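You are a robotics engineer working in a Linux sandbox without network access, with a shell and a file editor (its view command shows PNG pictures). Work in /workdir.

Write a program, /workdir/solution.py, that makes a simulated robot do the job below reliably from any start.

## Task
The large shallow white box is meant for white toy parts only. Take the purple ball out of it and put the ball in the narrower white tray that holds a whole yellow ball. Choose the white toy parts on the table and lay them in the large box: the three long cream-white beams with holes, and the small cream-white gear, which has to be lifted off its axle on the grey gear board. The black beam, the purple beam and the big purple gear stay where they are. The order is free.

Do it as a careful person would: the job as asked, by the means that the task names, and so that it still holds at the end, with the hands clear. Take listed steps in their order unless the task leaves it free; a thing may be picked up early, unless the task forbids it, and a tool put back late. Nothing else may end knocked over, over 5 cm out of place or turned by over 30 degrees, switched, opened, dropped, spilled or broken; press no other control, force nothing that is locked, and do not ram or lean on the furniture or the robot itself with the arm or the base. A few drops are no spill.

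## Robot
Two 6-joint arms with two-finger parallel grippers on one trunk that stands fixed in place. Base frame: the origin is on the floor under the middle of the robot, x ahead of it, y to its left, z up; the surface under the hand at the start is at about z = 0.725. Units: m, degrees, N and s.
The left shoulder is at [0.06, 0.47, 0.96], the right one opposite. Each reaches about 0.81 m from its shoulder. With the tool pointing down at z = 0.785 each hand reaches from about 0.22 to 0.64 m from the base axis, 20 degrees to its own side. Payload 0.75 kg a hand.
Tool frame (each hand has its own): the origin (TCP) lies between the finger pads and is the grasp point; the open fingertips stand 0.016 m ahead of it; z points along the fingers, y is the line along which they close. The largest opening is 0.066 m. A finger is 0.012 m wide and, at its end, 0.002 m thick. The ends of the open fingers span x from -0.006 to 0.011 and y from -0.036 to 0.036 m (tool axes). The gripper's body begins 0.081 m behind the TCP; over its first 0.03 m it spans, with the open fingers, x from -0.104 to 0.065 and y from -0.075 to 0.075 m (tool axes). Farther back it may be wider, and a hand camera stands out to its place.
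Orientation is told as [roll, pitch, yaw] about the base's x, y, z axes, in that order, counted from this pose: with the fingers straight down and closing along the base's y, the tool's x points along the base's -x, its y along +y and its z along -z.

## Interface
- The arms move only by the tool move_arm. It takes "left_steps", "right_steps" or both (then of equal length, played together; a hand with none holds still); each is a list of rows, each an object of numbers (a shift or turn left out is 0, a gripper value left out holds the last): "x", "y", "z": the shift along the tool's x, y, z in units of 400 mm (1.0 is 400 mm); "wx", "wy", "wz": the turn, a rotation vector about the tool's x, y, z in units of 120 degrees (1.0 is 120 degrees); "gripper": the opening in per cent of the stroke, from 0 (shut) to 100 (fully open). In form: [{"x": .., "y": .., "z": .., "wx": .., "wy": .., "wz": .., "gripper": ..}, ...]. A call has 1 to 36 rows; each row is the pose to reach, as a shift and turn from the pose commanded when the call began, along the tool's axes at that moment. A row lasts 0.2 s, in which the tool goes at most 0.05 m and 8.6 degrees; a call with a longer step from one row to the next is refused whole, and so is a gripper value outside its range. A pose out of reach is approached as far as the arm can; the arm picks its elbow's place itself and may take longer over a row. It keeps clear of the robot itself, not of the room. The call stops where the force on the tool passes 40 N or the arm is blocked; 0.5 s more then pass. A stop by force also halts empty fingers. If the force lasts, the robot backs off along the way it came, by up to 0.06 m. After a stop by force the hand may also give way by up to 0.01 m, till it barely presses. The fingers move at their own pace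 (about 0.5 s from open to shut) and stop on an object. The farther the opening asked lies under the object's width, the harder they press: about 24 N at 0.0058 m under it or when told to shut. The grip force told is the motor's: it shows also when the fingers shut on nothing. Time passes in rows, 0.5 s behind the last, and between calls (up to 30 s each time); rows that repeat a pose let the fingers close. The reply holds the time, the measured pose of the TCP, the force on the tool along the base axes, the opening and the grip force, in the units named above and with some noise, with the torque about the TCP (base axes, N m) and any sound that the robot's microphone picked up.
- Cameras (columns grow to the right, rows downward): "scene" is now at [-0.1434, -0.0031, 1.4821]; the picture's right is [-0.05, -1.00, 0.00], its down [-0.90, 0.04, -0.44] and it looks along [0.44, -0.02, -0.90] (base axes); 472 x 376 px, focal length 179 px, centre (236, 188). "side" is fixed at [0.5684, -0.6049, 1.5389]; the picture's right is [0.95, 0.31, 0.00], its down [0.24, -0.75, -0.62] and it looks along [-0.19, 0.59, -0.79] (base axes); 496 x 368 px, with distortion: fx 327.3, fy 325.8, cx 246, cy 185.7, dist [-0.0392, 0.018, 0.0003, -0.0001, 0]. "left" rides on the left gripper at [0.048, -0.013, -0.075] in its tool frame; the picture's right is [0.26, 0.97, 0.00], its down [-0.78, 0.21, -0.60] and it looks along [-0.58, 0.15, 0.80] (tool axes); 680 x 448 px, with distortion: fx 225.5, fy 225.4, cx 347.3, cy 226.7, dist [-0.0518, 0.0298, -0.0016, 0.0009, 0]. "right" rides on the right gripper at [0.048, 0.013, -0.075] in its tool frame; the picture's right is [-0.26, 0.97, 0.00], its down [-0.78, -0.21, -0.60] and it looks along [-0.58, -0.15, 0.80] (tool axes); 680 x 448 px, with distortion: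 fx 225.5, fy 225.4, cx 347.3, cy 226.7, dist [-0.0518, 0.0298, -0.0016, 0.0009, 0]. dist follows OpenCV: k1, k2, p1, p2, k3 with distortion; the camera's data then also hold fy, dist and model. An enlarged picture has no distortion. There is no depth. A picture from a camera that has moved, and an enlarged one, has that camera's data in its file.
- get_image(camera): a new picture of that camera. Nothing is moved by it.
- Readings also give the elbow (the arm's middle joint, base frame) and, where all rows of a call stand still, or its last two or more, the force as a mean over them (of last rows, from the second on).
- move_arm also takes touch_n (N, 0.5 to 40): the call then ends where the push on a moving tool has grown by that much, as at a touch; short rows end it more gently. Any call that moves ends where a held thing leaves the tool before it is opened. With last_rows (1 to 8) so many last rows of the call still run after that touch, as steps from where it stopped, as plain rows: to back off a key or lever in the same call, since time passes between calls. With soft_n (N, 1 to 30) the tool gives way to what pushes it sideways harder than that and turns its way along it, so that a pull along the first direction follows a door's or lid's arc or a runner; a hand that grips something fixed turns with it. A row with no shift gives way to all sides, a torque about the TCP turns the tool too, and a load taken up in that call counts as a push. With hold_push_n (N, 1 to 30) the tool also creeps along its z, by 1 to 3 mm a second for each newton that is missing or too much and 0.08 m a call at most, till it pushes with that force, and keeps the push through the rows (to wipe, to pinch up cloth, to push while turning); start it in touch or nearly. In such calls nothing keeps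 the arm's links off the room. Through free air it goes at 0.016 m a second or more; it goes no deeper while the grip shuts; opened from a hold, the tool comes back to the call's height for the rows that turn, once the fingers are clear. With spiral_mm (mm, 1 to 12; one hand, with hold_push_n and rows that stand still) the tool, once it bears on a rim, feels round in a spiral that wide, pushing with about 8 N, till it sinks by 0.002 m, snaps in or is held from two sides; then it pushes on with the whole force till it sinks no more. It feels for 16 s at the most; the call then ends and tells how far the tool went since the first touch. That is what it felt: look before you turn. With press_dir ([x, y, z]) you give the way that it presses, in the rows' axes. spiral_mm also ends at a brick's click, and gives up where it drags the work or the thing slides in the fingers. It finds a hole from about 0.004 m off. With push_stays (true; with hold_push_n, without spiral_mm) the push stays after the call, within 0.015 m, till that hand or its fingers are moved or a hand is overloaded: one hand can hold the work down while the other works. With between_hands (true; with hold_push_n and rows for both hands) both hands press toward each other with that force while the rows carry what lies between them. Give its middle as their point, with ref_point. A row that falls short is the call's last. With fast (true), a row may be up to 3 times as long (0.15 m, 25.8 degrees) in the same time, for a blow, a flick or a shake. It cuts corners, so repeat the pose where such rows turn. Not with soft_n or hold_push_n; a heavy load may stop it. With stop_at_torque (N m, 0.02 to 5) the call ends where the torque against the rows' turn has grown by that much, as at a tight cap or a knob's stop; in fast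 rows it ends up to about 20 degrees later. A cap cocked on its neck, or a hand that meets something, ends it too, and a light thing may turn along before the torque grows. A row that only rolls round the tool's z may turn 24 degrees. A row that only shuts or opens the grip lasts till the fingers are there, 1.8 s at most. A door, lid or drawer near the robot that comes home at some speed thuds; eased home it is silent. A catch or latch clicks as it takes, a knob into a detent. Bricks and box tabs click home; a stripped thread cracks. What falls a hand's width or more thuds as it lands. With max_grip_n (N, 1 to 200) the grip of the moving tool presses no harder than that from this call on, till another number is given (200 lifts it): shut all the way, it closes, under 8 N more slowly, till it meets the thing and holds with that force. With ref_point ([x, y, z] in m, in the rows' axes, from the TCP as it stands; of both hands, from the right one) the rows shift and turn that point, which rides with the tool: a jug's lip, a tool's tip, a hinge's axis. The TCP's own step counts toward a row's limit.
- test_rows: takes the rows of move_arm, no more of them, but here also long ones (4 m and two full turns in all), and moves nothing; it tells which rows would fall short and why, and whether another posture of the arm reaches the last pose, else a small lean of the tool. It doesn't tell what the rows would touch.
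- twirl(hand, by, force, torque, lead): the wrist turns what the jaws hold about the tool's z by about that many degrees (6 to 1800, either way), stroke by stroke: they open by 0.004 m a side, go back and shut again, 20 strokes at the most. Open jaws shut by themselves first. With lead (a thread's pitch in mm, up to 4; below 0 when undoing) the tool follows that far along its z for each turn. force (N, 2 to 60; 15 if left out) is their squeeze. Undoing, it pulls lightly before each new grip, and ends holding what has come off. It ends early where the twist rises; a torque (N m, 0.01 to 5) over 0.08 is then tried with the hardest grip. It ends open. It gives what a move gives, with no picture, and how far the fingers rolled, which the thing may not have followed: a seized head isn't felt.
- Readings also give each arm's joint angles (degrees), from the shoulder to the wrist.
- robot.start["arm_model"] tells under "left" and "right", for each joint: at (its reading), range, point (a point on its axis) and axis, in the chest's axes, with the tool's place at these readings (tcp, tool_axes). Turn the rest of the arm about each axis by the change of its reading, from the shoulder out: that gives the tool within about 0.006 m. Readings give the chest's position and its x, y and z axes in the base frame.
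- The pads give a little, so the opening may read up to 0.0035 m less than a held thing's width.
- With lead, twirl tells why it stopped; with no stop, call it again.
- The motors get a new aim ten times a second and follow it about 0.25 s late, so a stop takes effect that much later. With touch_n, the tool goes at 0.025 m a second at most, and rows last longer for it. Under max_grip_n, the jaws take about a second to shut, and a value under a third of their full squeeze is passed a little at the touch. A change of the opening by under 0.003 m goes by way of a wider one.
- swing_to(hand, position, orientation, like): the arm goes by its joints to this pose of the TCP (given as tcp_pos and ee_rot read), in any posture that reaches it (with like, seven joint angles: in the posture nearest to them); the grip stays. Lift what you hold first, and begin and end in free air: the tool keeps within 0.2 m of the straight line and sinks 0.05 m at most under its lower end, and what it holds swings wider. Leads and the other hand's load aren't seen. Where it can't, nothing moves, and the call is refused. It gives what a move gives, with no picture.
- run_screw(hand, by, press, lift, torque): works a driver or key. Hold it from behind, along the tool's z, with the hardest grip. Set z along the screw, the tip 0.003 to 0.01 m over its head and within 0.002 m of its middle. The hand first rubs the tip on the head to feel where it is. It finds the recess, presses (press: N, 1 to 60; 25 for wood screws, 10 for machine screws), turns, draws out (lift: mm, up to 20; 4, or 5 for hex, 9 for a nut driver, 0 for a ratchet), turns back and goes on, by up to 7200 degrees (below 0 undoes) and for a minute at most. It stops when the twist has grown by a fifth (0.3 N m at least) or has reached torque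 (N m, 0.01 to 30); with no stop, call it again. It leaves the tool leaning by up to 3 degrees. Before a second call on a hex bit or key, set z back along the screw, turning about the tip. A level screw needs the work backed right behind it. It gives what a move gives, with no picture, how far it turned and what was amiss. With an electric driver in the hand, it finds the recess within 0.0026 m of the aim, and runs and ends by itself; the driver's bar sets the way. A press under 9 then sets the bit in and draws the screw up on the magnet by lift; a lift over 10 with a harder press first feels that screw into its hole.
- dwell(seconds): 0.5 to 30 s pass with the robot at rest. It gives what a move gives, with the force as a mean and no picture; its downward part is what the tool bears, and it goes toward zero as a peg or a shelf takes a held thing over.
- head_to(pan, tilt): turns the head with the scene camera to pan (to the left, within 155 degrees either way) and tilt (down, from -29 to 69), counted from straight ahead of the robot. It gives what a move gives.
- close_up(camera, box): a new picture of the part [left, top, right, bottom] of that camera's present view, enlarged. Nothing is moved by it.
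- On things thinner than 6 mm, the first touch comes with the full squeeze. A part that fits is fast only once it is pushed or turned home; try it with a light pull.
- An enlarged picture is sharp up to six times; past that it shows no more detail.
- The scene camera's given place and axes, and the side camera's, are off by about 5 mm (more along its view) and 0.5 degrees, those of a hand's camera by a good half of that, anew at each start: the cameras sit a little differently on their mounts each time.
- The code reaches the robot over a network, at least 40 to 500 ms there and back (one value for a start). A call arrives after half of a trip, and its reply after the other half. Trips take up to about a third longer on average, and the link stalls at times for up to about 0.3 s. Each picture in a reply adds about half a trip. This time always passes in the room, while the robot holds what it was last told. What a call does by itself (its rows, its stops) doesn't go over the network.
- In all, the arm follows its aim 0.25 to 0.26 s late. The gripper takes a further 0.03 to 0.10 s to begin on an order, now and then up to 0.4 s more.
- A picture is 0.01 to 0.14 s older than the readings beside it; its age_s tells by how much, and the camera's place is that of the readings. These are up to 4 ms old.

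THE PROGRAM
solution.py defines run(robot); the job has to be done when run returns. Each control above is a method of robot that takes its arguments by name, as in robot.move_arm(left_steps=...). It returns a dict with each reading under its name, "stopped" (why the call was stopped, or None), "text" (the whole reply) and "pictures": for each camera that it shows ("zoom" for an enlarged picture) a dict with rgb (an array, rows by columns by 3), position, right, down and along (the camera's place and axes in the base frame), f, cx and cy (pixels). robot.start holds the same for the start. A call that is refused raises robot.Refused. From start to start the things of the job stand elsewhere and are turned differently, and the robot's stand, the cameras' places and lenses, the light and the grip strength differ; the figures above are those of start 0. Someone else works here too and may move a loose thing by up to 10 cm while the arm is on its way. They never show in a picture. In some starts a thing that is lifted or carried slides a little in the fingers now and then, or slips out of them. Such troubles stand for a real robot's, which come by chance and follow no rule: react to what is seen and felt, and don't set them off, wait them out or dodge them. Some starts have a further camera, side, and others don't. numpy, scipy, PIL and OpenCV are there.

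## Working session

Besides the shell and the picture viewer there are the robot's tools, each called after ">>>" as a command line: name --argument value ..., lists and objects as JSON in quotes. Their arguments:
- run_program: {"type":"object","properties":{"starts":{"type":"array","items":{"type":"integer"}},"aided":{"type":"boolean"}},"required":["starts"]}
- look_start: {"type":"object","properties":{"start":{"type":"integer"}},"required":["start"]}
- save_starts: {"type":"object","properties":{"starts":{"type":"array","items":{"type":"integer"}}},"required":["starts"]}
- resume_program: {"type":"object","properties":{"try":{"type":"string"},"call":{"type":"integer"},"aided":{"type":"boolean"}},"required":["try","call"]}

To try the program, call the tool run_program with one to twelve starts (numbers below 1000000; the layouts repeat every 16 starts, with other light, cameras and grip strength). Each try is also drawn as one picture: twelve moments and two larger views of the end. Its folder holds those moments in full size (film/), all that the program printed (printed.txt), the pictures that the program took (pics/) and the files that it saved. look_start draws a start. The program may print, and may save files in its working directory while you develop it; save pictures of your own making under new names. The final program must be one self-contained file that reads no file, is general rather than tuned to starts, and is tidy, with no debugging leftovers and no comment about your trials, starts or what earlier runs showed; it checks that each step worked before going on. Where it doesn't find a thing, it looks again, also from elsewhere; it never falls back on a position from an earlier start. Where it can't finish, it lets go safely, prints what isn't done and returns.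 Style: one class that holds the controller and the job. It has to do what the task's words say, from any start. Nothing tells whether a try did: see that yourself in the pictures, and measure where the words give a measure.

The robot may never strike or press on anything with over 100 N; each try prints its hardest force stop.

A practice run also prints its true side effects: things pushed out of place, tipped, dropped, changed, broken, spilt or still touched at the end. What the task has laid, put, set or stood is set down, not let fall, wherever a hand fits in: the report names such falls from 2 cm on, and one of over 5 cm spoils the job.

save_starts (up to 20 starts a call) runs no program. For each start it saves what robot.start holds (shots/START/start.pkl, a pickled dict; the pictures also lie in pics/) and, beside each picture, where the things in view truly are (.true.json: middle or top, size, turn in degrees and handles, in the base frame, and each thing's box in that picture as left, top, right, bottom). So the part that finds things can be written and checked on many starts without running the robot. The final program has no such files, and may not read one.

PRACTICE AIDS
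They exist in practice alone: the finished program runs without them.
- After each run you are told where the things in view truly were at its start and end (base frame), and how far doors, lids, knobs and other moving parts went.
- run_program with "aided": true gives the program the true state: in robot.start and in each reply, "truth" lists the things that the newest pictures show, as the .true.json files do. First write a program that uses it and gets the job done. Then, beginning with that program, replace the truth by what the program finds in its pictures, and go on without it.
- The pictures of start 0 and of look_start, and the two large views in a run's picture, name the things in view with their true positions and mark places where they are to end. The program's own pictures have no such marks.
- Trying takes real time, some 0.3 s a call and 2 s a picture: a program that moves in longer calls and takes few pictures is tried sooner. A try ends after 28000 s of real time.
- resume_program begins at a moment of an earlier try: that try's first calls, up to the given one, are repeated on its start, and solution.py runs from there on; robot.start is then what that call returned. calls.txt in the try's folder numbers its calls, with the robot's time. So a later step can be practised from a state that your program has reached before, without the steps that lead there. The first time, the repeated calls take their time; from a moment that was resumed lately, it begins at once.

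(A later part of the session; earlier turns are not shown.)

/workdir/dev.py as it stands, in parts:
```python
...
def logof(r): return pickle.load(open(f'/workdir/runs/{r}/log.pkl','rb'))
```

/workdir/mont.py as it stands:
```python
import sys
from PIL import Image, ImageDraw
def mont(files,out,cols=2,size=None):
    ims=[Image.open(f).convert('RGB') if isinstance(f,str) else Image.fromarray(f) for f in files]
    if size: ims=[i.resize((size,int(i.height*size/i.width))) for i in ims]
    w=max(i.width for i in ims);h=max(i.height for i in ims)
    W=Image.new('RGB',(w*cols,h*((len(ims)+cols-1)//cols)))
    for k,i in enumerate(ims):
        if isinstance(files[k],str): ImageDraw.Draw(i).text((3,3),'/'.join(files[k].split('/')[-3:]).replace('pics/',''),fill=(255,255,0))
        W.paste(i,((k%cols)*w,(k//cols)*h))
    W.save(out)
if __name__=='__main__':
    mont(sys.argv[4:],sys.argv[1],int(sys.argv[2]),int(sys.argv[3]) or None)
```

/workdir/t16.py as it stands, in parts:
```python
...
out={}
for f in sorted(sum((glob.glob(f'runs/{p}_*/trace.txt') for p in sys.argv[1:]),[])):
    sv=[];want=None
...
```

>>> run_program --starts '[1003,2005,3010,4016,5017,60006,70011,80012,912343,123460,54329,777774]'

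```text
start 1003: the program ran to its end; ended at 283 s after 208 calls; force stops 0; side effects: none; picture: runs/018_start1003/film.png
truly, at the start (base frame, m): plastic ball middle [0.301, 0.13, 0.755], turned -90.0 degrees; white ball tray top [0.48, 0.393, 0.728], turned 170.0 degrees; long kit beam middle [0.224, -0.137, 0.729], turned -60.0 degrees; white empty parts tray top [0.301, 0.13, 0.728], turned -90.0 degrees; long kit beam middle [0.48, -0.073, 0.729], turned 0.0 degrees; long kit beam middle [0.468, -0.133, 0.729], turned -7.0 degrees; small gear middle [0.59, 0.095, 0.758], turned -90.0 degrees; empty parts tray middle [0.301, 0.13, 0.74], turned -90.0 degrees; big gear middle [0.59, 0.145, 0.758], turned -90.0 degrees; long kit beam middle [0.291, -0.1, 0.729], turned -90.0 degrees; gear board middle [0.59, 0.12, 0.747], turned -90.0 degrees; plastic ball middle [0.539, 0.367, 0.755], turned 172.0 degrees; ball tray middle [0.48, 0.393, 0.742], turned 170.0 degrees; long kit beam middle [0.72, 0.18, 0.729], turned -100.0 degrees
truly, at the end (base frame, m): plastic ball middle [0.463, 0.398, 0.755], turned -46.0 degrees; white ball tray top [0.48, 0.393, 0.728], turned 170.0 degrees; long kit beam middle [0.245, 0.114, 0.733], turned -85.0 degrees; white empty parts tray top [0.303, 0.127, 0.728], turned -90.0 degrees; long kit beam middle [0.37, 0.104, 0.733], turned 87.0 degrees; long kit beam middle [0.281, 0.112, 0.733], turned 90.0 degrees; small gear middle [0.335, 0.061, 0.732], turned -21.0 degrees; ball tray middle [0.48, 0.393, 0.742], turned 170.0 degrees; plastic ball middle [0.539, 0.367, 0.755], turned 172.0 degrees; printer power switch middle [0.521, 0.591, 0.791], turned to 24.0 degrees (shut 0.0, open 24.0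)
truly, parts that move: printer power switch turns from 0 (shut) to 24 (open) degrees: 24 at the start, 24 to 24 on the way, 24 at the end; printer front flap turns from 0 (shut) to 88 (open) degrees: -0 at the start, -0 to -0 on the way, -0 at the end; printer paper drawer slides from 0 (shut) to 310 (open) mm: 0 at the start, 0 to 0 on the way, 0 at the end

start 2005: the program ran to its end; ended at 338 s after 229 calls; force stops 0; side effects: none; picture: runs/018_start2005/film.png
truly, at the start (base frame, m): plastic ball middle [0.417, -0.07, 0.755], turned -90.0 degrees; white ball tray top [0.611, 0.188, 0.728], turned 13.0 degrees; long kit beam middle [0.231, -0.272, 0.729], turned 53.0 degrees; white empty parts tray top [0.417, -0.07, 0.728], turned -90.0 degrees; long kit beam middle [0.613, -0.317, 0.729], turned -100.0 degrees; long kit beam middle [0.557, -0.257, 0.729], turned -85.0 degrees; small gear middle [0.59, -0.105, 0.758], turned -90.0 degrees; long kit beam middle [0.407, -0.3, 0.729], turned -90.0 degrees; empty parts tray middle [0.417, -0.07, 0.74], turned -90.0 degrees; plastic ball middle [0.546, 0.189, 0.755], turned 15.0 degrees; big gear middle [0.59, -0.055, 0.758], turned -90.0 degrees
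truly, at the end (base frame, m): plastic ball middle [0.626, 0.189, 0.755], turned -61.0 degrees; white ball tray top [0.611, 0.188, 0.728], turned 13.0 degrees; long kit beam middle [0.385, -0.045, 0.733], turned -87.0 degrees; white empty parts tray top [0.415, -0.065, 0.728], turned -89.0 degrees; long kit beam middle [0.36, -0.067, 0.733], turned -87.0 degrees; long kit beam middle [0.411, -0.057, 0.733], turned -88.0 degrees; small gear middle [0.456, -0.012, 0.732], turned -138.0 degrees; printer front flap middle [0.52, 0.575, 0.935], turned to -0.0 degrees (shut 0.0, open 88.0); stop key middle [0.626, 0.394, 1.151], slid to -0.0 (shut 0.0, open 0.002); long kit beam middle [0.407, -0.3, 0.729], turned -90.0 degrees; funnel middle [0.32, 0.64, 0.787], turned -90.0 degrees
truly, parts that move: printer front flap turns from 0 (shut) to 88 (open) degrees: -0 at the start, -0 to -0 on the way, -0 at the end; stop key slides from 0 (shut) to 2 (open) mm: -0 at the start, -0 to -0 on the way, -0 at the end; printer power switch turns from 0 (shut) to 24 (open) degrees: 24 at the start, 24 to 24 on the way, 24 at the end; printer paper drawer slides from 0 (shut) to 310 (open) mm: 0 at the start, 0 to 0 on the way, 0 at the end
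Trying again: the gear is not where the map has it

start 3010: the program ran to its end; ended at 277 s after 199 calls; force stops 0; side effects: none; picture: runs/018_start3010/film.png
truly, at the start (base frame, m): plastic ball middle [0.368, -0.12, 0.755], turned -90.0 degrees; white ball tray top [0.556, 0.153, 0.728], turned 71.0 degrees; long kit beam middle [0.296, -0.37, 0.729], turned -115.0 degrees; white empty parts tray top [0.368, -0.12, 0.728], turned -90.0 degrees; long kit beam middle [0.606, -0.369, 0.729], turned 152.0 degrees; long kit beam middle [0.448, -0.35, 0.729], turned -90.0 degrees; small gear middle [0.64, -0.155, 0.758], turned -90.0 degrees; empty parts tray middle [0.368, -0.12, 0.74], turned -90.0 degrees; long kit beam middle [0.358, -0.35, 0.729], turned -90.0 degrees; plastic ball middle [0.521, 0.099, 0.755], turned 73.0 degrees; ball tray middle [0.556, 0.153, 0.742], turned 71.0 degrees; big gear middle [0.64, -0.105, 0.758], turned -90.0 degrees; gear board middle [0.64, -0.13, 0.747], turned -90.0 degrees
truly, at the end (base frame, m): plastic ball middle [0.558, 0.185, 0.755], turned -37.0 degrees; white ball tray top [0.556, 0.153, 0.728], turned 71.0 degrees; long kit beam middle [0.352, -0.125, 0.733], turned -89.0 degrees; white empty parts tray top [0.37, -0.114, 0.728], turned -90.0 degrees; long kit beam middle [0.312, -0.127, 0.733], turned -89.0 degrees; long kit beam middle [0.375, -0.017, 0.733], turned -179.0 degrees; small gear middle [0.409, -0.062, 0.732], turned -164.0 degrees; long kit beam middle [0.358, -0.35, 0.729], turned -90.0 degrees; printer front flap middle [0.57, 0.525, 0.935], turned to -0.0 degrees (shut 0.0, open 88.0); funnel middle [0.37, 0.59, 0.787], turned -90.0 degrees; print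 key middle [0.674, 0.377, 1.151], slid to -0.0 (shut 0.0, open 0.002); stop key middle [0.676, 0.344, 1.151], slid to -0.0 (shut 0.0, open 0.002)
truly, parts that move: printer front flap turns from 0 (shut) to 88 (open) degrees: -0 at the start, -0 to -0 on the way, -0 at the end; print key slides from 0 (shut) to 2 (open) mm: -0 at the start, -0 to -0 on the way, -0 at the end; stop key slides from 0 (shut) to 2 (open) mm: -0 at the start, -0 to -0 on the way, -0 at the end; printer power switch turns from 0 (shut) to 24 (open) degrees: 24 at the start, 24 to 24 on the way, 24 at the end; printer paper drawer slides from 0 (shut) to 310 (open) mm: 0 at the start, 0 to 0 on the way, 0 at the end

start 4016: the program ran to its end; ended at 303 s after 199 calls; force stops 0; side effects: none; picture: runs/018_start4016/film.png
truly, at the start (base frame, m): plastic ball middle [0.3, -0.07, 0.755], turned -90.0 degrees; white ball tray top [0.582, 0.204, 0.728], turned 57.0 degrees; long kit beam middle [0.261, -0.289, 0.729], turned -85.0 degrees; white empty parts tray top [0.3, -0.07, 0.728], turned -90.0 degrees; long kit beam middle [0.461, -0.331, 0.729], turned -105.0 degrees; long kit beam middle [0.38, -0.3, 0.729], turned -90.0 degrees; small gear middle [0.59, -0.105, 0.758], turned -90.0 degrees; long kit beam middle [0.29, -0.3, 0.729], turned -90.0 degrees; empty parts tray middle [0.3, -0.07, 0.74], turned -90.0 degrees; plastic ball middle [0.534, 0.16, 0.755], turned 59.0 degrees; sponge middle [0.73, -0.3, 0.741]; gear board middle [0.59, -0.08, 0.747], turned -90.0 degrees; big gear middle [0.59, -0.055, 0.758], turned -90.0 degrees
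truly, at the end (base frame, m): plastic ball middle [0.598, 0.231, 0.755], turned -25.0 degrees; white ball tray top [0.582, 0.204, 0.728], turned 57.0 degrees; long kit beam middle [0.297, -0.138, 0.733], turned 180.0 degrees; white empty parts tray top [0.301, -0.063, 0.728], turned -90.0 degrees; long kit beam middle [0.298, -0.064, 0.733], turned 180.0 degrees; long kit beam middle [0.297, -0.099, 0.733], turned 180.0 degrees; small gear middle [0.334, -0.008, 0.732], turned -159.0 degrees; printer front flap middle [0.52, 0.575, 0.935], turned to -0.0 degrees (shut 0.0, open 88.0); long kit beam middle [0.29, -0.3, 0.729], turned -90.0 degrees; stop key middle [0.626, 0.394, 1.151], slid to -0.0 (shut 0.0, open 0.002); printer power switch middle [0.52, 0.391, 0.791], turned to 24.0 degrees (shut 0.0, open 24.0); funnel middle [0.32, 0.64, 0.787], turned -90.0 degrees
truly, parts that move: printer front flap turns from 0 (shut) to 88 (open) degrees: -0 at the start, -0 to -0 on the way, -0 at the end; stop key slides from 0 (shut) to 2 (open) mm: -0 at the start, -0 to -0 on the way, -0 at the end; printer power switch turns from 0 (shut) to 24 (open) degrees: 24 at the start, 24 to 24 on the way, 24 at the end; printer paper drawer slides from 0 (shut) to 310 (open) mm: 0 at the start, 0 to 0 on the way, 0 at the end

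start 5017: the program ran to its end; ended at 264 s after 207 calls; force stops 0; side effects: none; picture: runs/018_start5017/film.png
truly, at the start (base frame, m): plastic ball middle [0.38, -0.062, 0.755], turned -90.0 degrees; white ball tray top [0.577, 0.238, 0.728], turned 54.0 degrees; long kit beam middle [0.272, -0.276, 0.729], turned -147.0 degrees; white empty parts tray top [0.38, -0.062, 0.728], turned -90.0 degrees; long kit beam middle [0.565, -0.206, 0.729], turned 85.0 degrees; long kit beam middle [0.514, -0.314, 0.729], turned 6.0 degrees; small gear middle [0.59, -0.055, 0.758], turned -90.0 degrees; long kit beam middle [0.37, -0.292, 0.729], turned -90.0 degrees; empty parts tray middle [0.38, -0.062, 0.74], turned -90.0 degrees; plastic ball middle [0.528, 0.196, 0.755], turned 56.0 degrees; big gear middle [0.59, -0.005, 0.758], turned -90.0 degrees; gear board middle [0.59, -0.03, 0.747], turned -90.0 degrees; ball tray middle [0.577, 0.238, 0.742], turned 54.0 degrees
truly, at the end (base frame, m): plastic ball middle [0.588, 0.258, 0.755], turned -33.0 degrees; white ball tray top [0.579, 0.237, 0.728], turned 54.0 degrees; long kit beam middle [0.358, -0.083, 0.733], turned -90.0 degrees; white empty parts tray top [0.379, -0.06, 0.728], turned -90.0 degrees; long kit beam middle [0.453, -0.086, 0.733], turned 90.0 degrees; long kit beam middle [0.326, -0.06, 0.733], turned 90.0 degrees; small gear middle [0.418, -0.004, 0.732], turned -138.0 degrees; printer front flap middle [0.52, 0.625, 0.935], turned to -0.0 degrees (shut 0.0, open 88.0); long kit beam middle [0.37, -0.292, 0.729], turned -90.0 degrees; funnel middle [0.32, 0.69, 0.787], turned -90.0 degrees
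truly, parts that move: printer front flap turns from 0 (shut) to 88 (open) degrees: -0 at the start, -0 to -0 on the way, -0 at the end; printer power switch turns from 0 (shut) to 24 (open) degrees: 24 at the start, 24 to 24 on the way, 24 at the end; printer paper drawer slides from 0 (shut) to 310 (open) mm: 0 at the start, 0 to 0 on the way, 0 at the end

start 60006: the program ran to its end; ended at 278 s after 209 calls; force stops 0; side effects: none; picture: runs/018_start60006/film.png
truly, at the start (base frame, m): plastic ball middle [0.378, -0.12, 0.755], turned -90.0 degrees; white ball tray top [0.628, 0.153, 0.728], turned -125.0 degrees; long kit beam middle [0.3, -0.358, 0.729], turned 120.0 degrees; white empty parts tray top [0.378, -0.12, 0.728], turned -90.0 degrees; long kit beam middle [0.65, -0.311, 0.729], turned 63.0 degrees; long kit beam middle [0.51, -0.295, 0.729], turned 92.0 degrees; small gear middle [0.64, -0.155, 0.758], turned -90.0 degrees; long kit beam middle [0.368, -0.35, 0.729], turned -90.0 degrees; empty parts tray middle [0.378, -0.12, 0.74], turned -90.0 degrees; gear board middle [0.64, -0.13, 0.747], turned -90.0 degrees; big gear middle [0.64, -0.105, 0.758], turned -90.0 degrees; sponge middle [0.78, -0.35, 0.741]
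truly, at the end (base frame, m): plastic ball middle [0.605, 0.121, 0.755], turned -64.0 degrees; white ball tray top [0.629, 0.152, 0.728], turned -124.0 degrees; long kit beam middle [0.325, -0.12, 0.733], turned -88.0 degrees; white empty parts tray top [0.378, -0.114, 0.728], turned -90.0 degrees; long kit beam middle [0.36, -0.135, 0.733], turned 92.0 degrees; long kit beam middle [0.45, -0.138, 0.733], turned 92.0 degrees; small gear middle [0.412, -0.052, 0.732], turned -161.0 degrees; printer front flap middle [0.57, 0.525, 0.935], turned to -0.0 degrees (shut 0.0, open 88.0); long kit beam middle [0.368, -0.35, 0.729], turned -90.0 degrees; funnel middle [0.37, 0.59, 0.787], turned -90.0 degrees; print key middle [0.674, 0.377, 1.151], slid to -0.0 (shut 0.0, open 0.002); stop key middle [0.676, 0.344, 1.151], slid to -0.0 (shut 0.0, open 0.002)
truly, parts that move: printer front flap turns from 0 (shut) to 88 (open) degrees: -0 at the start, -0 to -0 on the way, -0 at the end; print key slides from 0 (shut) to 2 (open) mm: -0 at the start, -0 to -0 on the way, -0 at the end; stop key slides from 0 (shut) to 2 (open) mm: -0 at the start, -0 to -0 on the way, -0 at the end; printer power switch turns from 0 (shut) to 24 (open) degrees: 24 at the start, 24 to 24 on the way, 24 at the end; printer paper drawer slides from 0 (shut) to 310 (open) mm: 0 at the start, 0 to 0 on the way, 0 at the end

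start 70011: the program ran to its end; ended at 353 s after 205 calls; force stops 0; side effects: none; picture: runs/018_start70011/film.png
truly, at the start (base frame, m): plastic ball middle [0.301, 0.13, 0.755], turned -90.0 degrees; white ball tray top [0.48, 0.393, 0.728], turned 170.0 degrees; long kit beam middle [0.224, -0.137, 0.729], turned -60.0 degrees; white empty parts tray top [0.301, 0.13, 0.728], turned -90.0 degrees; long kit beam middle [0.48, -0.073, 0.729], turned 0.0 degrees; long kit beam middle [0.468, -0.133, 0.729], turned -7.0 degrees; small gear middle [0.59, 0.095, 0.758], turned -90.0 degrees; long kit beam middle [0.291, -0.1, 0.729], turned -90.0 degrees; empty parts tray middle [0.301, 0.13, 0.74], turned -90.0 degrees; plastic ball middle [0.539, 0.367, 0.755], turned 172.0 degrees; ball tray middle [0.48, 0.393, 0.742], turned 170.0 degrees; big gear middle [0.59, 0.145, 0.758], turned -90.0 degrees; gear board middle [0.59, 0.12, 0.747], turned -90.0 degrees; printer power switch middle [0.52, 0.591, 0.791], turned to 24.0 degrees (shut 0.0, open 24.0); sponge middle [0.73, -0.1, 0.741]; long kit beam middle [0.72, 0.18, 0.729], turned -100.0 degrees
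truly, at the end (base frame, m): plastic ball middle [0.464, 0.398, 0.755], turned -47.0 degrees; white ball tray top [0.48, 0.393, 0.728], turned 170.0 degrees; long kit beam middle [0.246, 0.115, 0.733], turned -84.0 degrees; white empty parts tray top [0.301, 0.129, 0.728], turned -90.0 degrees; long kit beam middle [0.37, 0.109, 0.733], turned 89.0 degrees; long kit beam middle [0.281, 0.126, 0.733], turned 91.0 degrees; small gear middle [0.333, 0.059, 0.732], turned -21.0 degrees; ball tray middle [0.48, 0.393, 0.742], turned 170.0 degrees; plastic ball middle [0.539, 0.367, 0.755], turned 172.0 degrees; printer power switch middle [0.52, 0.591, 0.791], turned to 24.0 degrees (shut 0.0, open 24.0); empty parts tray middle [0.301, 0.129, 0.74], turned -90.0 degrees
truly, parts that move: printer power switch turns from 0 (shut) to 24 (open) degrees: 24 at the start, 24 to 24 on the way, 24 at the end; printer front flap turns from 0 (shut) to 88 (open) degrees: -0 at the start, -0 to -0 on the way, -0 at the end; printer paper drawer slides from 0 (shut) to 310 (open) mm: 0 at the start, 0 to 0 on the way, 0 at the end

start 80012: the program ran to its end; ended at 363 s after 211 calls; force stops 0; side effects: none; picture: runs/018_start80012/film.png
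truly, at the start (base frame, m): plastic ball middle [0.389, -0.12, 0.755], turned -90.0 degrees; white ball tray top [0.533, 0.122, 0.728], turned 173.0 degrees; long kit beam middle [0.33, -0.357, 0.729], turned 91.0 degrees; white empty parts tray top [0.389, -0.12, 0.728], turned -90.0 degrees; long kit beam middle [0.592, -0.357, 0.729], turned -154.0 degrees; long kit beam middle [0.469, -0.35, 0.729], turned -90.0 degrees; small gear middle [0.64, -0.155, 0.758], turned -90.0 degrees; empty parts tray middle [0.389, -0.12, 0.74], turned -90.0 degrees; ball tray middle [0.533, 0.122, 0.742], turned 173.0 degrees; long kit beam middle [0.379, -0.35, 0.729], turned -90.0 degrees; plastic ball middle [0.593, 0.098, 0.755], turned 175.0 degrees; big gear middle [0.64, -0.105, 0.758], turned -90.0 degrees; gear board middle [0.64, -0.13, 0.747], turned -90.0 degrees
truly, at the end (base frame, m): plastic ball middle [0.488, 0.124, 0.755], turned -64.0 degrees; white ball tray top [0.533, 0.122, 0.728], turned 173.0 degrees; long kit beam middle [0.327, -0.12, 0.733], turned 91.0 degrees; white empty parts tray top [0.388, -0.118, 0.728], turned -90.0 degrees; long kit beam middle [0.456, -0.14, 0.733], turned -90.0 degrees; long kit beam middle [0.361, -0.098, 0.733], turned -90.0 degrees; small gear middle [0.422, -0.062, 0.732], turned -163.0 degrees; long kit beam middle [0.379, -0.35, 0.729], turned -90.0 degrees; printer front flap middle [0.57, 0.525, 0.935], turned to -0.0 degrees (shut 0.0, open 88.0); funnel middle [0.37, 0.59, 0.787], turned -90.0 degrees; print key middle [0.674, 0.377, 1.151], slid to -0.0 (shut 0.0, open 0.002); printer power switch middle [0.57, 0.341, 0.791], turned to 24.0 degrees (shut 0.0, open 24.0); stop key middle [0.676, 0.344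, 1.151], slid to -0.0 (shut 0.0, open 0.002)
truly, parts that move: printer front flap turns from 0 (shut) to 88 (open) degrees: -0 at the start, -0 to -0 on the way, -0 at the end; print key slides from 0 (shut) to 2 (open) mm: -0 at the start, -0 to -0 on the way, -0 at the end; stop key slides from 0 (shut) to 2 (open) mm: -0 at the start, -0 to -0 on the way, -0 at the end; printer power switch turns from 0 (shut) to 24 (open) degrees: 24 at the start, 24 to 24 on the way, 24 at the end

start 912343: the program ran to its end; ended at 285 s after 194 calls; force stops 0; side effects: none; picture: runs/018_start912343/film.png
truly, at the start (base frame, m): plastic ball middle [0.268, 0.169, 0.755], turned -45.0 degrees; white ball tray top [0.295, 0.474, 0.728], turned -61.0 degrees; long kit beam middle [0.368, -0.048, 0.729], turned 141.0 degrees; white empty parts tray top [0.268, 0.169, 0.728], turned -45.0 degrees; long kit beam middle [0.631, 0.176, 0.729], turned 13.0 degrees; long kit beam middle [0.487, 0.063, 0.729], turned -45.0 degrees; small gear middle [0.492, 0.343, 0.758], turned -45.0 degrees; big gear middle [0.456, 0.379, 0.758], turned -45.0 degrees; gear board middle [0.474, 0.361, 0.747], turned -45.0 degrees; ball tray middle [0.295, 0.474, 0.742], turned -61.0 degrees; plastic ball middle [0.278, 0.537, 0.755], turned -59.0 degrees; long kit beam middle [0.523, 0.495, 0.729], turned -55.0 degrees; long kit beam middle [0.424, -0.001, 0.729], turned -45.0 degrees; empty parts tray middle [0.268, 0.169, 0.74], turned -45.0 degrees; sponge middle [0.728, 0.304, 0.741]; stop key middle [0.164, 0.721, 1.151], slid to -0.0 (shut 0.0, open 0.002)
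truly, at the end (base frame, m): plastic ball middle [0.302, 0.432, 0.755], turned -3.0 degrees; white ball tray top [0.295, 0.474, 0.728], turned -61.0 degrees; long kit beam middle [0.271, 0.159, 0.733], turned 44.0 degrees; white empty parts tray top [0.269, 0.167, 0.728], turned -45.0 degrees; long kit beam middle [0.256, 0.181, 0.733], turned -138.0 degrees; long kit beam middle [0.337, 0.099, 0.733], turned -135.0 degrees; small gear middle [0.336, 0.153, 0.732], turned -69.0 degrees; stop key middle [0.164, 0.721, 1.151], slid to -0.0 (shut 0.0, open 0.002); plastic ball middle [0.278, 0.537, 0.755], turned -59.0 degrees; ball tray middle [0.295, 0.474, 0.742], turned -61.0 degrees; print key middle [0.139, 0.743, 1.151], slid to -0.0 (shut 0.0, open 0.002); big gear middle [0.457, 0.379, 0.758], turned -44.0 degrees; gear board middle [0.475, 0.361, 0.747], turned -44.0 degrees; empty parts tray middle [0.269, 0.167, 0.74], turned -45.0 degrees
truly, parts that move: stop key slides from 0 (shut) to 2 (open) mm: -0 at the start, -0 to -0 on the way, -0 at the end; print key slides from 0 (shut) to 2 (open) mm: -0 at the start, -0 to -0 on the way, -0 at the end; printer power switch turns from 0 (shut) to 24 (open) degrees: 24 at the start, 24 to 24 on the way, 24 at the end

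start 123460: the program ran to its end; ended at 250 s after 195 calls; force stops 0; side effects: none; picture: runs/018_start123460/film.png
truly, at the start (base frame, m): plastic ball middle [0.255, 0.156, 0.755], turned -45.0 degrees; white ball tray top [0.297, 0.479, 0.728], turned 3.0 degrees; long kit beam middle [0.385, -0.071, 0.729], turned -61.0 degrees; white empty parts tray top [0.255, 0.156, 0.728], turned -45.0 degrees; long kit beam middle [0.532, 0.176, 0.729], turned 18.0 degrees; long kit beam middle [0.474, 0.049, 0.729], turned -45.0 degrees; small gear middle [0.492, 0.343, 0.758], turned -45.0 degrees; long kit beam middle [0.41, -0.014, 0.729], turned -45.0 degrees; empty parts tray middle [0.255, 0.156, 0.74], turned -45.0 degrees; big gear middle [0.456, 0.379, 0.758], turned -45.0 degrees; gear board middle [0.474, 0.361, 0.747], turned -45.0 degrees; plastic ball middle [0.234, 0.492, 0.755], turned 5.0 degrees; ball tray middle [0.297, 0.479, 0.742], turned 3.0 degrees; long kit beam middle [0.523, 0.495, 0.729], turned -55.0 degrees; stop key middle [0.164, 0.721, 1.151], slid to -0.0 (shut 0.0, open 0.002)
truly, at the end (base frame, m): plastic ball middle [0.323, 0.476, 0.755], turned -27.0 degrees; white ball tray top [0.297, 0.479, 0.728], turned 3.0 degrees; long kit beam middle [0.316, 0.178, 0.738], turned -49.0 degrees; white empty parts tray top [0.257, 0.155, 0.728], turned -45.0 degrees; long kit beam middle [0.26, 0.133, 0.733], turned -49.0 degrees; long kit beam middle [0.256, 0.158, 0.742], turned -140.0 degrees; small gear middle [0.322, 0.141, 0.732], turned -70.0 degrees; stop key middle [0.164, 0.721, 1.151], slid to -0.0 (shut 0.0, open 0.002); plastic ball middle [0.234, 0.491, 0.755], turned 5.0 degrees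; ball tray middle [0.297, 0.479, 0.742], turned 3.0 degrees; big gear middle [0.458, 0.379, 0.758], turned -45.0 degrees; gear board middle [0.477, 0.361, 0.747], turned -44.0 degrees; empty parts tray middle [0.257, 0.155, 0.74], turned -45.0 degrees
truly, parts that move: stop key slides from 0 (shut) to 2 (open) mm: -0 at the start, -0 to -0 on the way, -0 at the end; printer power switch turns from 0 (shut) to 24 (open) degrees: 24 at the start, 24 to 24 on the way, 24 at the end

start 54329: the program ran to its end; ended at 313 s after 206 calls; force stops 0; side effects: none; picture: runs/018_start54329/film.png
truly, at the start (base frame, m): plastic ball middle [0.38, -0.062, 0.755], turned -90.0 degrees; white ball tray top [0.577, 0.238, 0.728], turned 54.0 degrees; long kit beam middle [0.272, -0.276, 0.729], turned -147.0 degrees; white empty parts tray top [0.38, -0.062, 0.728], turned -90.0 degrees; long kit beam middle [0.565, -0.206, 0.729], turned 85.0 degrees; long kit beam middle [0.514, -0.314, 0.729], turned 6.0 degrees; small gear middle [0.59, -0.055, 0.758], turned -90.0 degrees; long kit beam middle [0.37, -0.292, 0.729], turned -90.0 degrees; empty parts tray middle [0.38, -0.062, 0.74], turned -90.0 degrees; big gear middle [0.59, -0.005, 0.758], turned -90.0 degrees; plastic ball middle [0.528, 0.196, 0.755], turned 56.0 degrees; gear board middle [0.59, -0.03, 0.747], turned -90.0 degrees; sponge middle [0.73, -0.25, 0.741]; ball tray middle [0.577, 0.238, 0.742], turned 54.0 degrees
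truly, at the end (base frame, m): plastic ball middle [0.588, 0.257, 0.755], turned -32.0 degrees; white ball tray top [0.577, 0.238, 0.728], turned 54.0 degrees; long kit beam middle [0.36, -0.053, 0.733], turned -90.0 degrees; white empty parts tray top [0.379, -0.057, 0.728], turned -89.0 degrees; long kit beam middle [0.454, -0.081, 0.733], turned 90.0 degrees; long kit beam middle [0.32, -0.063, 0.733], turned 90.0 degrees; small gear middle [0.418, -0.004, 0.732], turned -139.0 degrees; printer front flap middle [0.52, 0.625, 0.935], turned to -0.0 degrees (shut 0.0, open 88.0); long kit beam middle [0.37, -0.292, 0.729], turned -90.0 degrees; stop key middle [0.626, 0.444, 1.151], slid to -0.0 (shut 0.0, open 0.002); print key middle [0.624, 0.477, 1.151], slid to -0.0 (shut 0.0, open 0.002); funnel middle [0.32, 0.69, 0.787], turned -90.0 degrees
truly, parts that move: printer front flap turns from 0 (shut) to 88 (open) degrees: -0 at the start, -0 to -0 on the way, -0 at the end; stop key slides from 0 (shut) to 2 (open) mm: -0 at the start, -0 to -0 on the way, -0 at the end; print key slides from 0 (shut) to 2 (open) mm: -0 at the start, -0 to -0 on the way, -0 at the end; printer power switch turns from 0 (shut) to 24 (open) degrees: 24 at the start, 24 to 24 on the way, 24 at the end; printer paper drawer slides from 0 (shut) to 310 (open) mm: 0 at the start, 0 to 0 on the way, 0 at the end

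start 777774: the program ran to its end; ended at 288 s after 208 calls; force stops 0; side effects: none; picture: runs/018_start777774/film.png
truly, at the start (base frame, m): plastic ball middle [0.43, -0.068, 0.755], turned -90.0 degrees; white ball tray top [0.605, 0.187, 0.728], turned -84.0 degrees; long kit beam middle [0.308, -0.321, 0.729], turned 118.0 degrees; white empty parts tray top [0.43, -0.068, 0.728], turned -90.0 degrees; long kit beam middle [0.632, -0.296, 0.729], turned -102.0 degrees; long kit beam middle [0.523, -0.274, 0.729], turned 67.0 degrees; small gear middle [0.64, -0.155, 0.758], turned -90.0 degrees; long kit beam middle [0.42, -0.298, 0.729], turned -90.0 degrees; empty parts tray middle [0.43, -0.068, 0.74], turned -90.0 degrees; gear board middle [0.64, -0.13, 0.747], turned -90.0 degrees; big gear middle [0.64, -0.105, 0.758], turned -90.0 degrees; sponge middle [0.78, -0.35, 0.741]
truly, at the end (base frame, m): plastic ball middle [0.607, 0.151, 0.755], turned -62.0 degrees; white ball tray top [0.606, 0.186, 0.728], turned -84.0 degrees; long kit beam middle [0.375, -0.071, 0.733], turned 91.0 degrees; white empty parts tray top [0.429, -0.062, 0.728], turned -89.0 degrees; long kit beam middle [0.411, -0.057, 0.733], turned -88.0 degrees; long kit beam middle [0.505, -0.086, 0.733], turned 90.0 degrees; small gear middle [0.472, -0.012, 0.732], turned -139.0 degrees; printer front flap middle [0.57, 0.525, 0.935], turned to -0.0 degrees (shut 0.0, open 88.0); funnel middle [0.37, 0.59, 0.787], turned -90.0 degrees; long kit beam middle [0.42, -0.298, 0.729], turned -90.0 degrees
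truly, parts that move: printer front flap turns from 0 (shut) to 88 (open) degrees: -0 at the start, -0 to -0 on the way, -0 at the end; printer power switch turns from 0 (shut) to 24 (open) degrees: 24 at the start, 24 to 24 on the way, 24 at the end; printer paper drawer slides from 0 (shut) to 310 (open) mm: 0 at the start, 0 to 0 on the way, 0 at the end
```

```bash
cd /workdir && grep -E "MOVED|TROUBLE|CRASH|SCOUT|SOUND|stopped" runs/018_*/trace.txt | sed 's/runs\///; s/\/trace.txt//; s/  */ /g' | cut -c1-150; grep -E "SURVEY|fit gear|CAL|TROUBLE|PLAN gear" runs/018_start2005/trace.txt | sed -E 's/ (tray|beam|ball|yellow ball)\([^)]*\)//g; s/  */ /g' | head -16| cut -c1-200; echo; grep -E "SURVEY|LAID|PLAN" runs/018_start123460/trace.txt | sed -E 's/ (tray|ball|yellow ball|big gear)\([^)]*\)//g; s/  */ /g' | cut -c1-260; python3 - <<'E'
from dev import *
L=logof('018_start123460')
mont([e['pic']['rgb'] for e in L if e['tag']=='laid'],'v/a.png',2)
E
```

```text
018_start2005: 95.0 TROUBLE the gear is not where the map has it pic 24
 10.1 SURVEY pic 3 box(0.412,-0.075,90|1.00,1.00) gear(0.586,-0.111,-0|0.98,0.92) big gear(0.586,-0.059,-0|0.96,0.84)
 25.0 CAL left twist [1.5 0.9 1.4] shift [-5.6 0.1 -7.1] mount [-2.7 0.6 0.3]
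 72.1 SURVEY pic 16 box(0.412,-0.075,90|1.00,1.00) gear(0.586,-0.111,-0|0.98,0.93) big gear(0.585,-0.059,0|0.96,0.83)
 72.1 PLAN gear box 3.9 right [-0.001 -0.001 0.006] pitch 24 roll -11 head 94
 86.0 CAL right twist [-5.3 0.8 1.8] shift [-11. -6.5 -6. ] mount [-5. -1.8 -2.5]
 86.0 PLAN gear box 4.84 right [-0.001 -0.001 0.006] pitch 28 roll -11 head 94
 95.0 fit gear [ 0.5894 -0.1043 0.7505] d [ 1.9 3.4 -4.6] 0.0 s 0.99 m 0.6 v 1.0 pic 24
 95.0 TROUBLE the gear is not where the map has it pic 24
 103.9 SURVEY pic 25 box(0.412,-0.075,90|1.00,1.00) gear(0.586,-0.111,-0|0.98,0.93) big gear(0.586,-0.059,-0|0.96,0.84)
 103.9 PLAN gear box 6.74 right [-0.001 -0.001 0.006] pitch 28 roll -11 head 94
 115.4 fit gear [ 0.5853 -0.1142 0.7586] d [-1.1 -5.5 3.5] -0.0 s 0.99 m 0.99 v 1.0 pic 28
 118.9 fit gear [ 0.5845 -0.1118 0.7584] d [-0.8 2.3 -0.1] 0.0 s 0.98 m 0.94 v 0.91 pic 29
 156.4 SURVEY pic 35 box(0.410,-0.071,91|1.00,1.00) big gear(0.587,-0.060,-0|0.96,0.90) gear(0.446,-0.018,0|0.00,0.00)
 219.6 SURVEY pic 44 box(0.410,-0.071,91|1.00,1.00) big gear(0.587,-0.060,0|0.96,0.89) gear(0.446,-0.018,0|0.00,0.00)
 276.4 SURVEY pic 53 box(0.410,-0.071,91|1.00,1.00) big gear(0.586,-0.060,-0|0.96,0.90) gear(0.446,-0.018,0|0.00,0.00)
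 336.5 SURVEY pic 62 box(0.410,-0.070,91|1.00,1.00) big gear(0.587,-0.060,-0|0.96,0.92) gear(0.447,-0.017,0|0.00,0.00)

 10.3 SURVEY pic 3 box(0.250,0.147,135|0.78,1.00) gear(0.486,0.333,-0|0.98,0.93) beam(0.527,0.167,18|0.99,1.00) beam(0.384,-0.080,118|0.99,1.00) beam(0.472,0.042,135|0.99,1.00)
 10.3 PLAN ball tray 0.25 left [ 0.001 -0. 0.028] pitch -16 roll 0 head -4
 22.2 PLAN ball tray 0.18 left [ 0.001 -0. 0.028] pitch -16 roll 0 head -19
 60.7 SURVEY pic 16 box(0.250,0.147,135|0.78,1.00) gear(0.486,0.333,0|0.98,0.91) beam(0.527,0.167,18|0.99,1.00) beam(0.384,-0.080,118|0.99,1.00) beam(0.472,0.042,135|0.99,1.00)
 60.7 PLAN gear box 0.49 left [0. 0. 0.006] pitch 0 roll 0 head -43
 98.9 LAID gear [0.316 0.133 0.728] 0 pic 25
 103.2 SURVEY pic 26 box(0.252,0.148,135|0.78,1.00) beam(0.527,0.167,18|0.99,1.00) beam(0.384,-0.080,118|0.99,1.00) beam(0.472,0.042,135|0.99,1.00) gear(0.311,0.135,0|0.00,0.00)
 103.2 PLAN beam box 2.14 left [0.001 0.002 0.017] pitch -5 roll -7 head 18
 144.0 LAID beam [0.26 0.12 0.728] 315 pic 34
 148.3 SURVEY pic 35 box(0.252,0.148,135|0.78,1.00) beam(0.384,-0.080,118|0.99,1.00) beam(0.472,0.042,135|0.99,1.00) beam(0.270,0.107,131|0.00,0.00) gear(0.311,0.135,0|0.00,0.00)
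 148.3 PLAN beam box 5.81 left [-0.015 0.028 0.017] pitch 10 roll 0 head -62
 194.0 LAID beam [0.316 0.176 0.728] 135 pic 43
 198.4 SURVEY pic 44 box(0.253,0.147,135|0.78,1.00) beam(0.472,0.042,135|0.99,1.00) beam(0.305,0.178,133|0.00,0.00) beam(0.270,0.107,130|0.00,0.00) gear(0.313,0.131,0|0.00,0.00)
 198.4 PLAN beam box 14.92 left [-0.012 0.012 0.017] pitch 10 roll 0 head -45
 243.3 LAID beam [0.253 0.147 0.728] 405 pic 52
 249.8 SURVEY pic 53 box(0.253,0.147,135|0.78,1.00) beam(0.305,0.178,133|0.00,0.00) beam(0.270,0.107,130|0.00,0.00) beam(0.253,0.147,405|0.00,0.00) gear(0.315,0.131,0|0.00,0.00)
```

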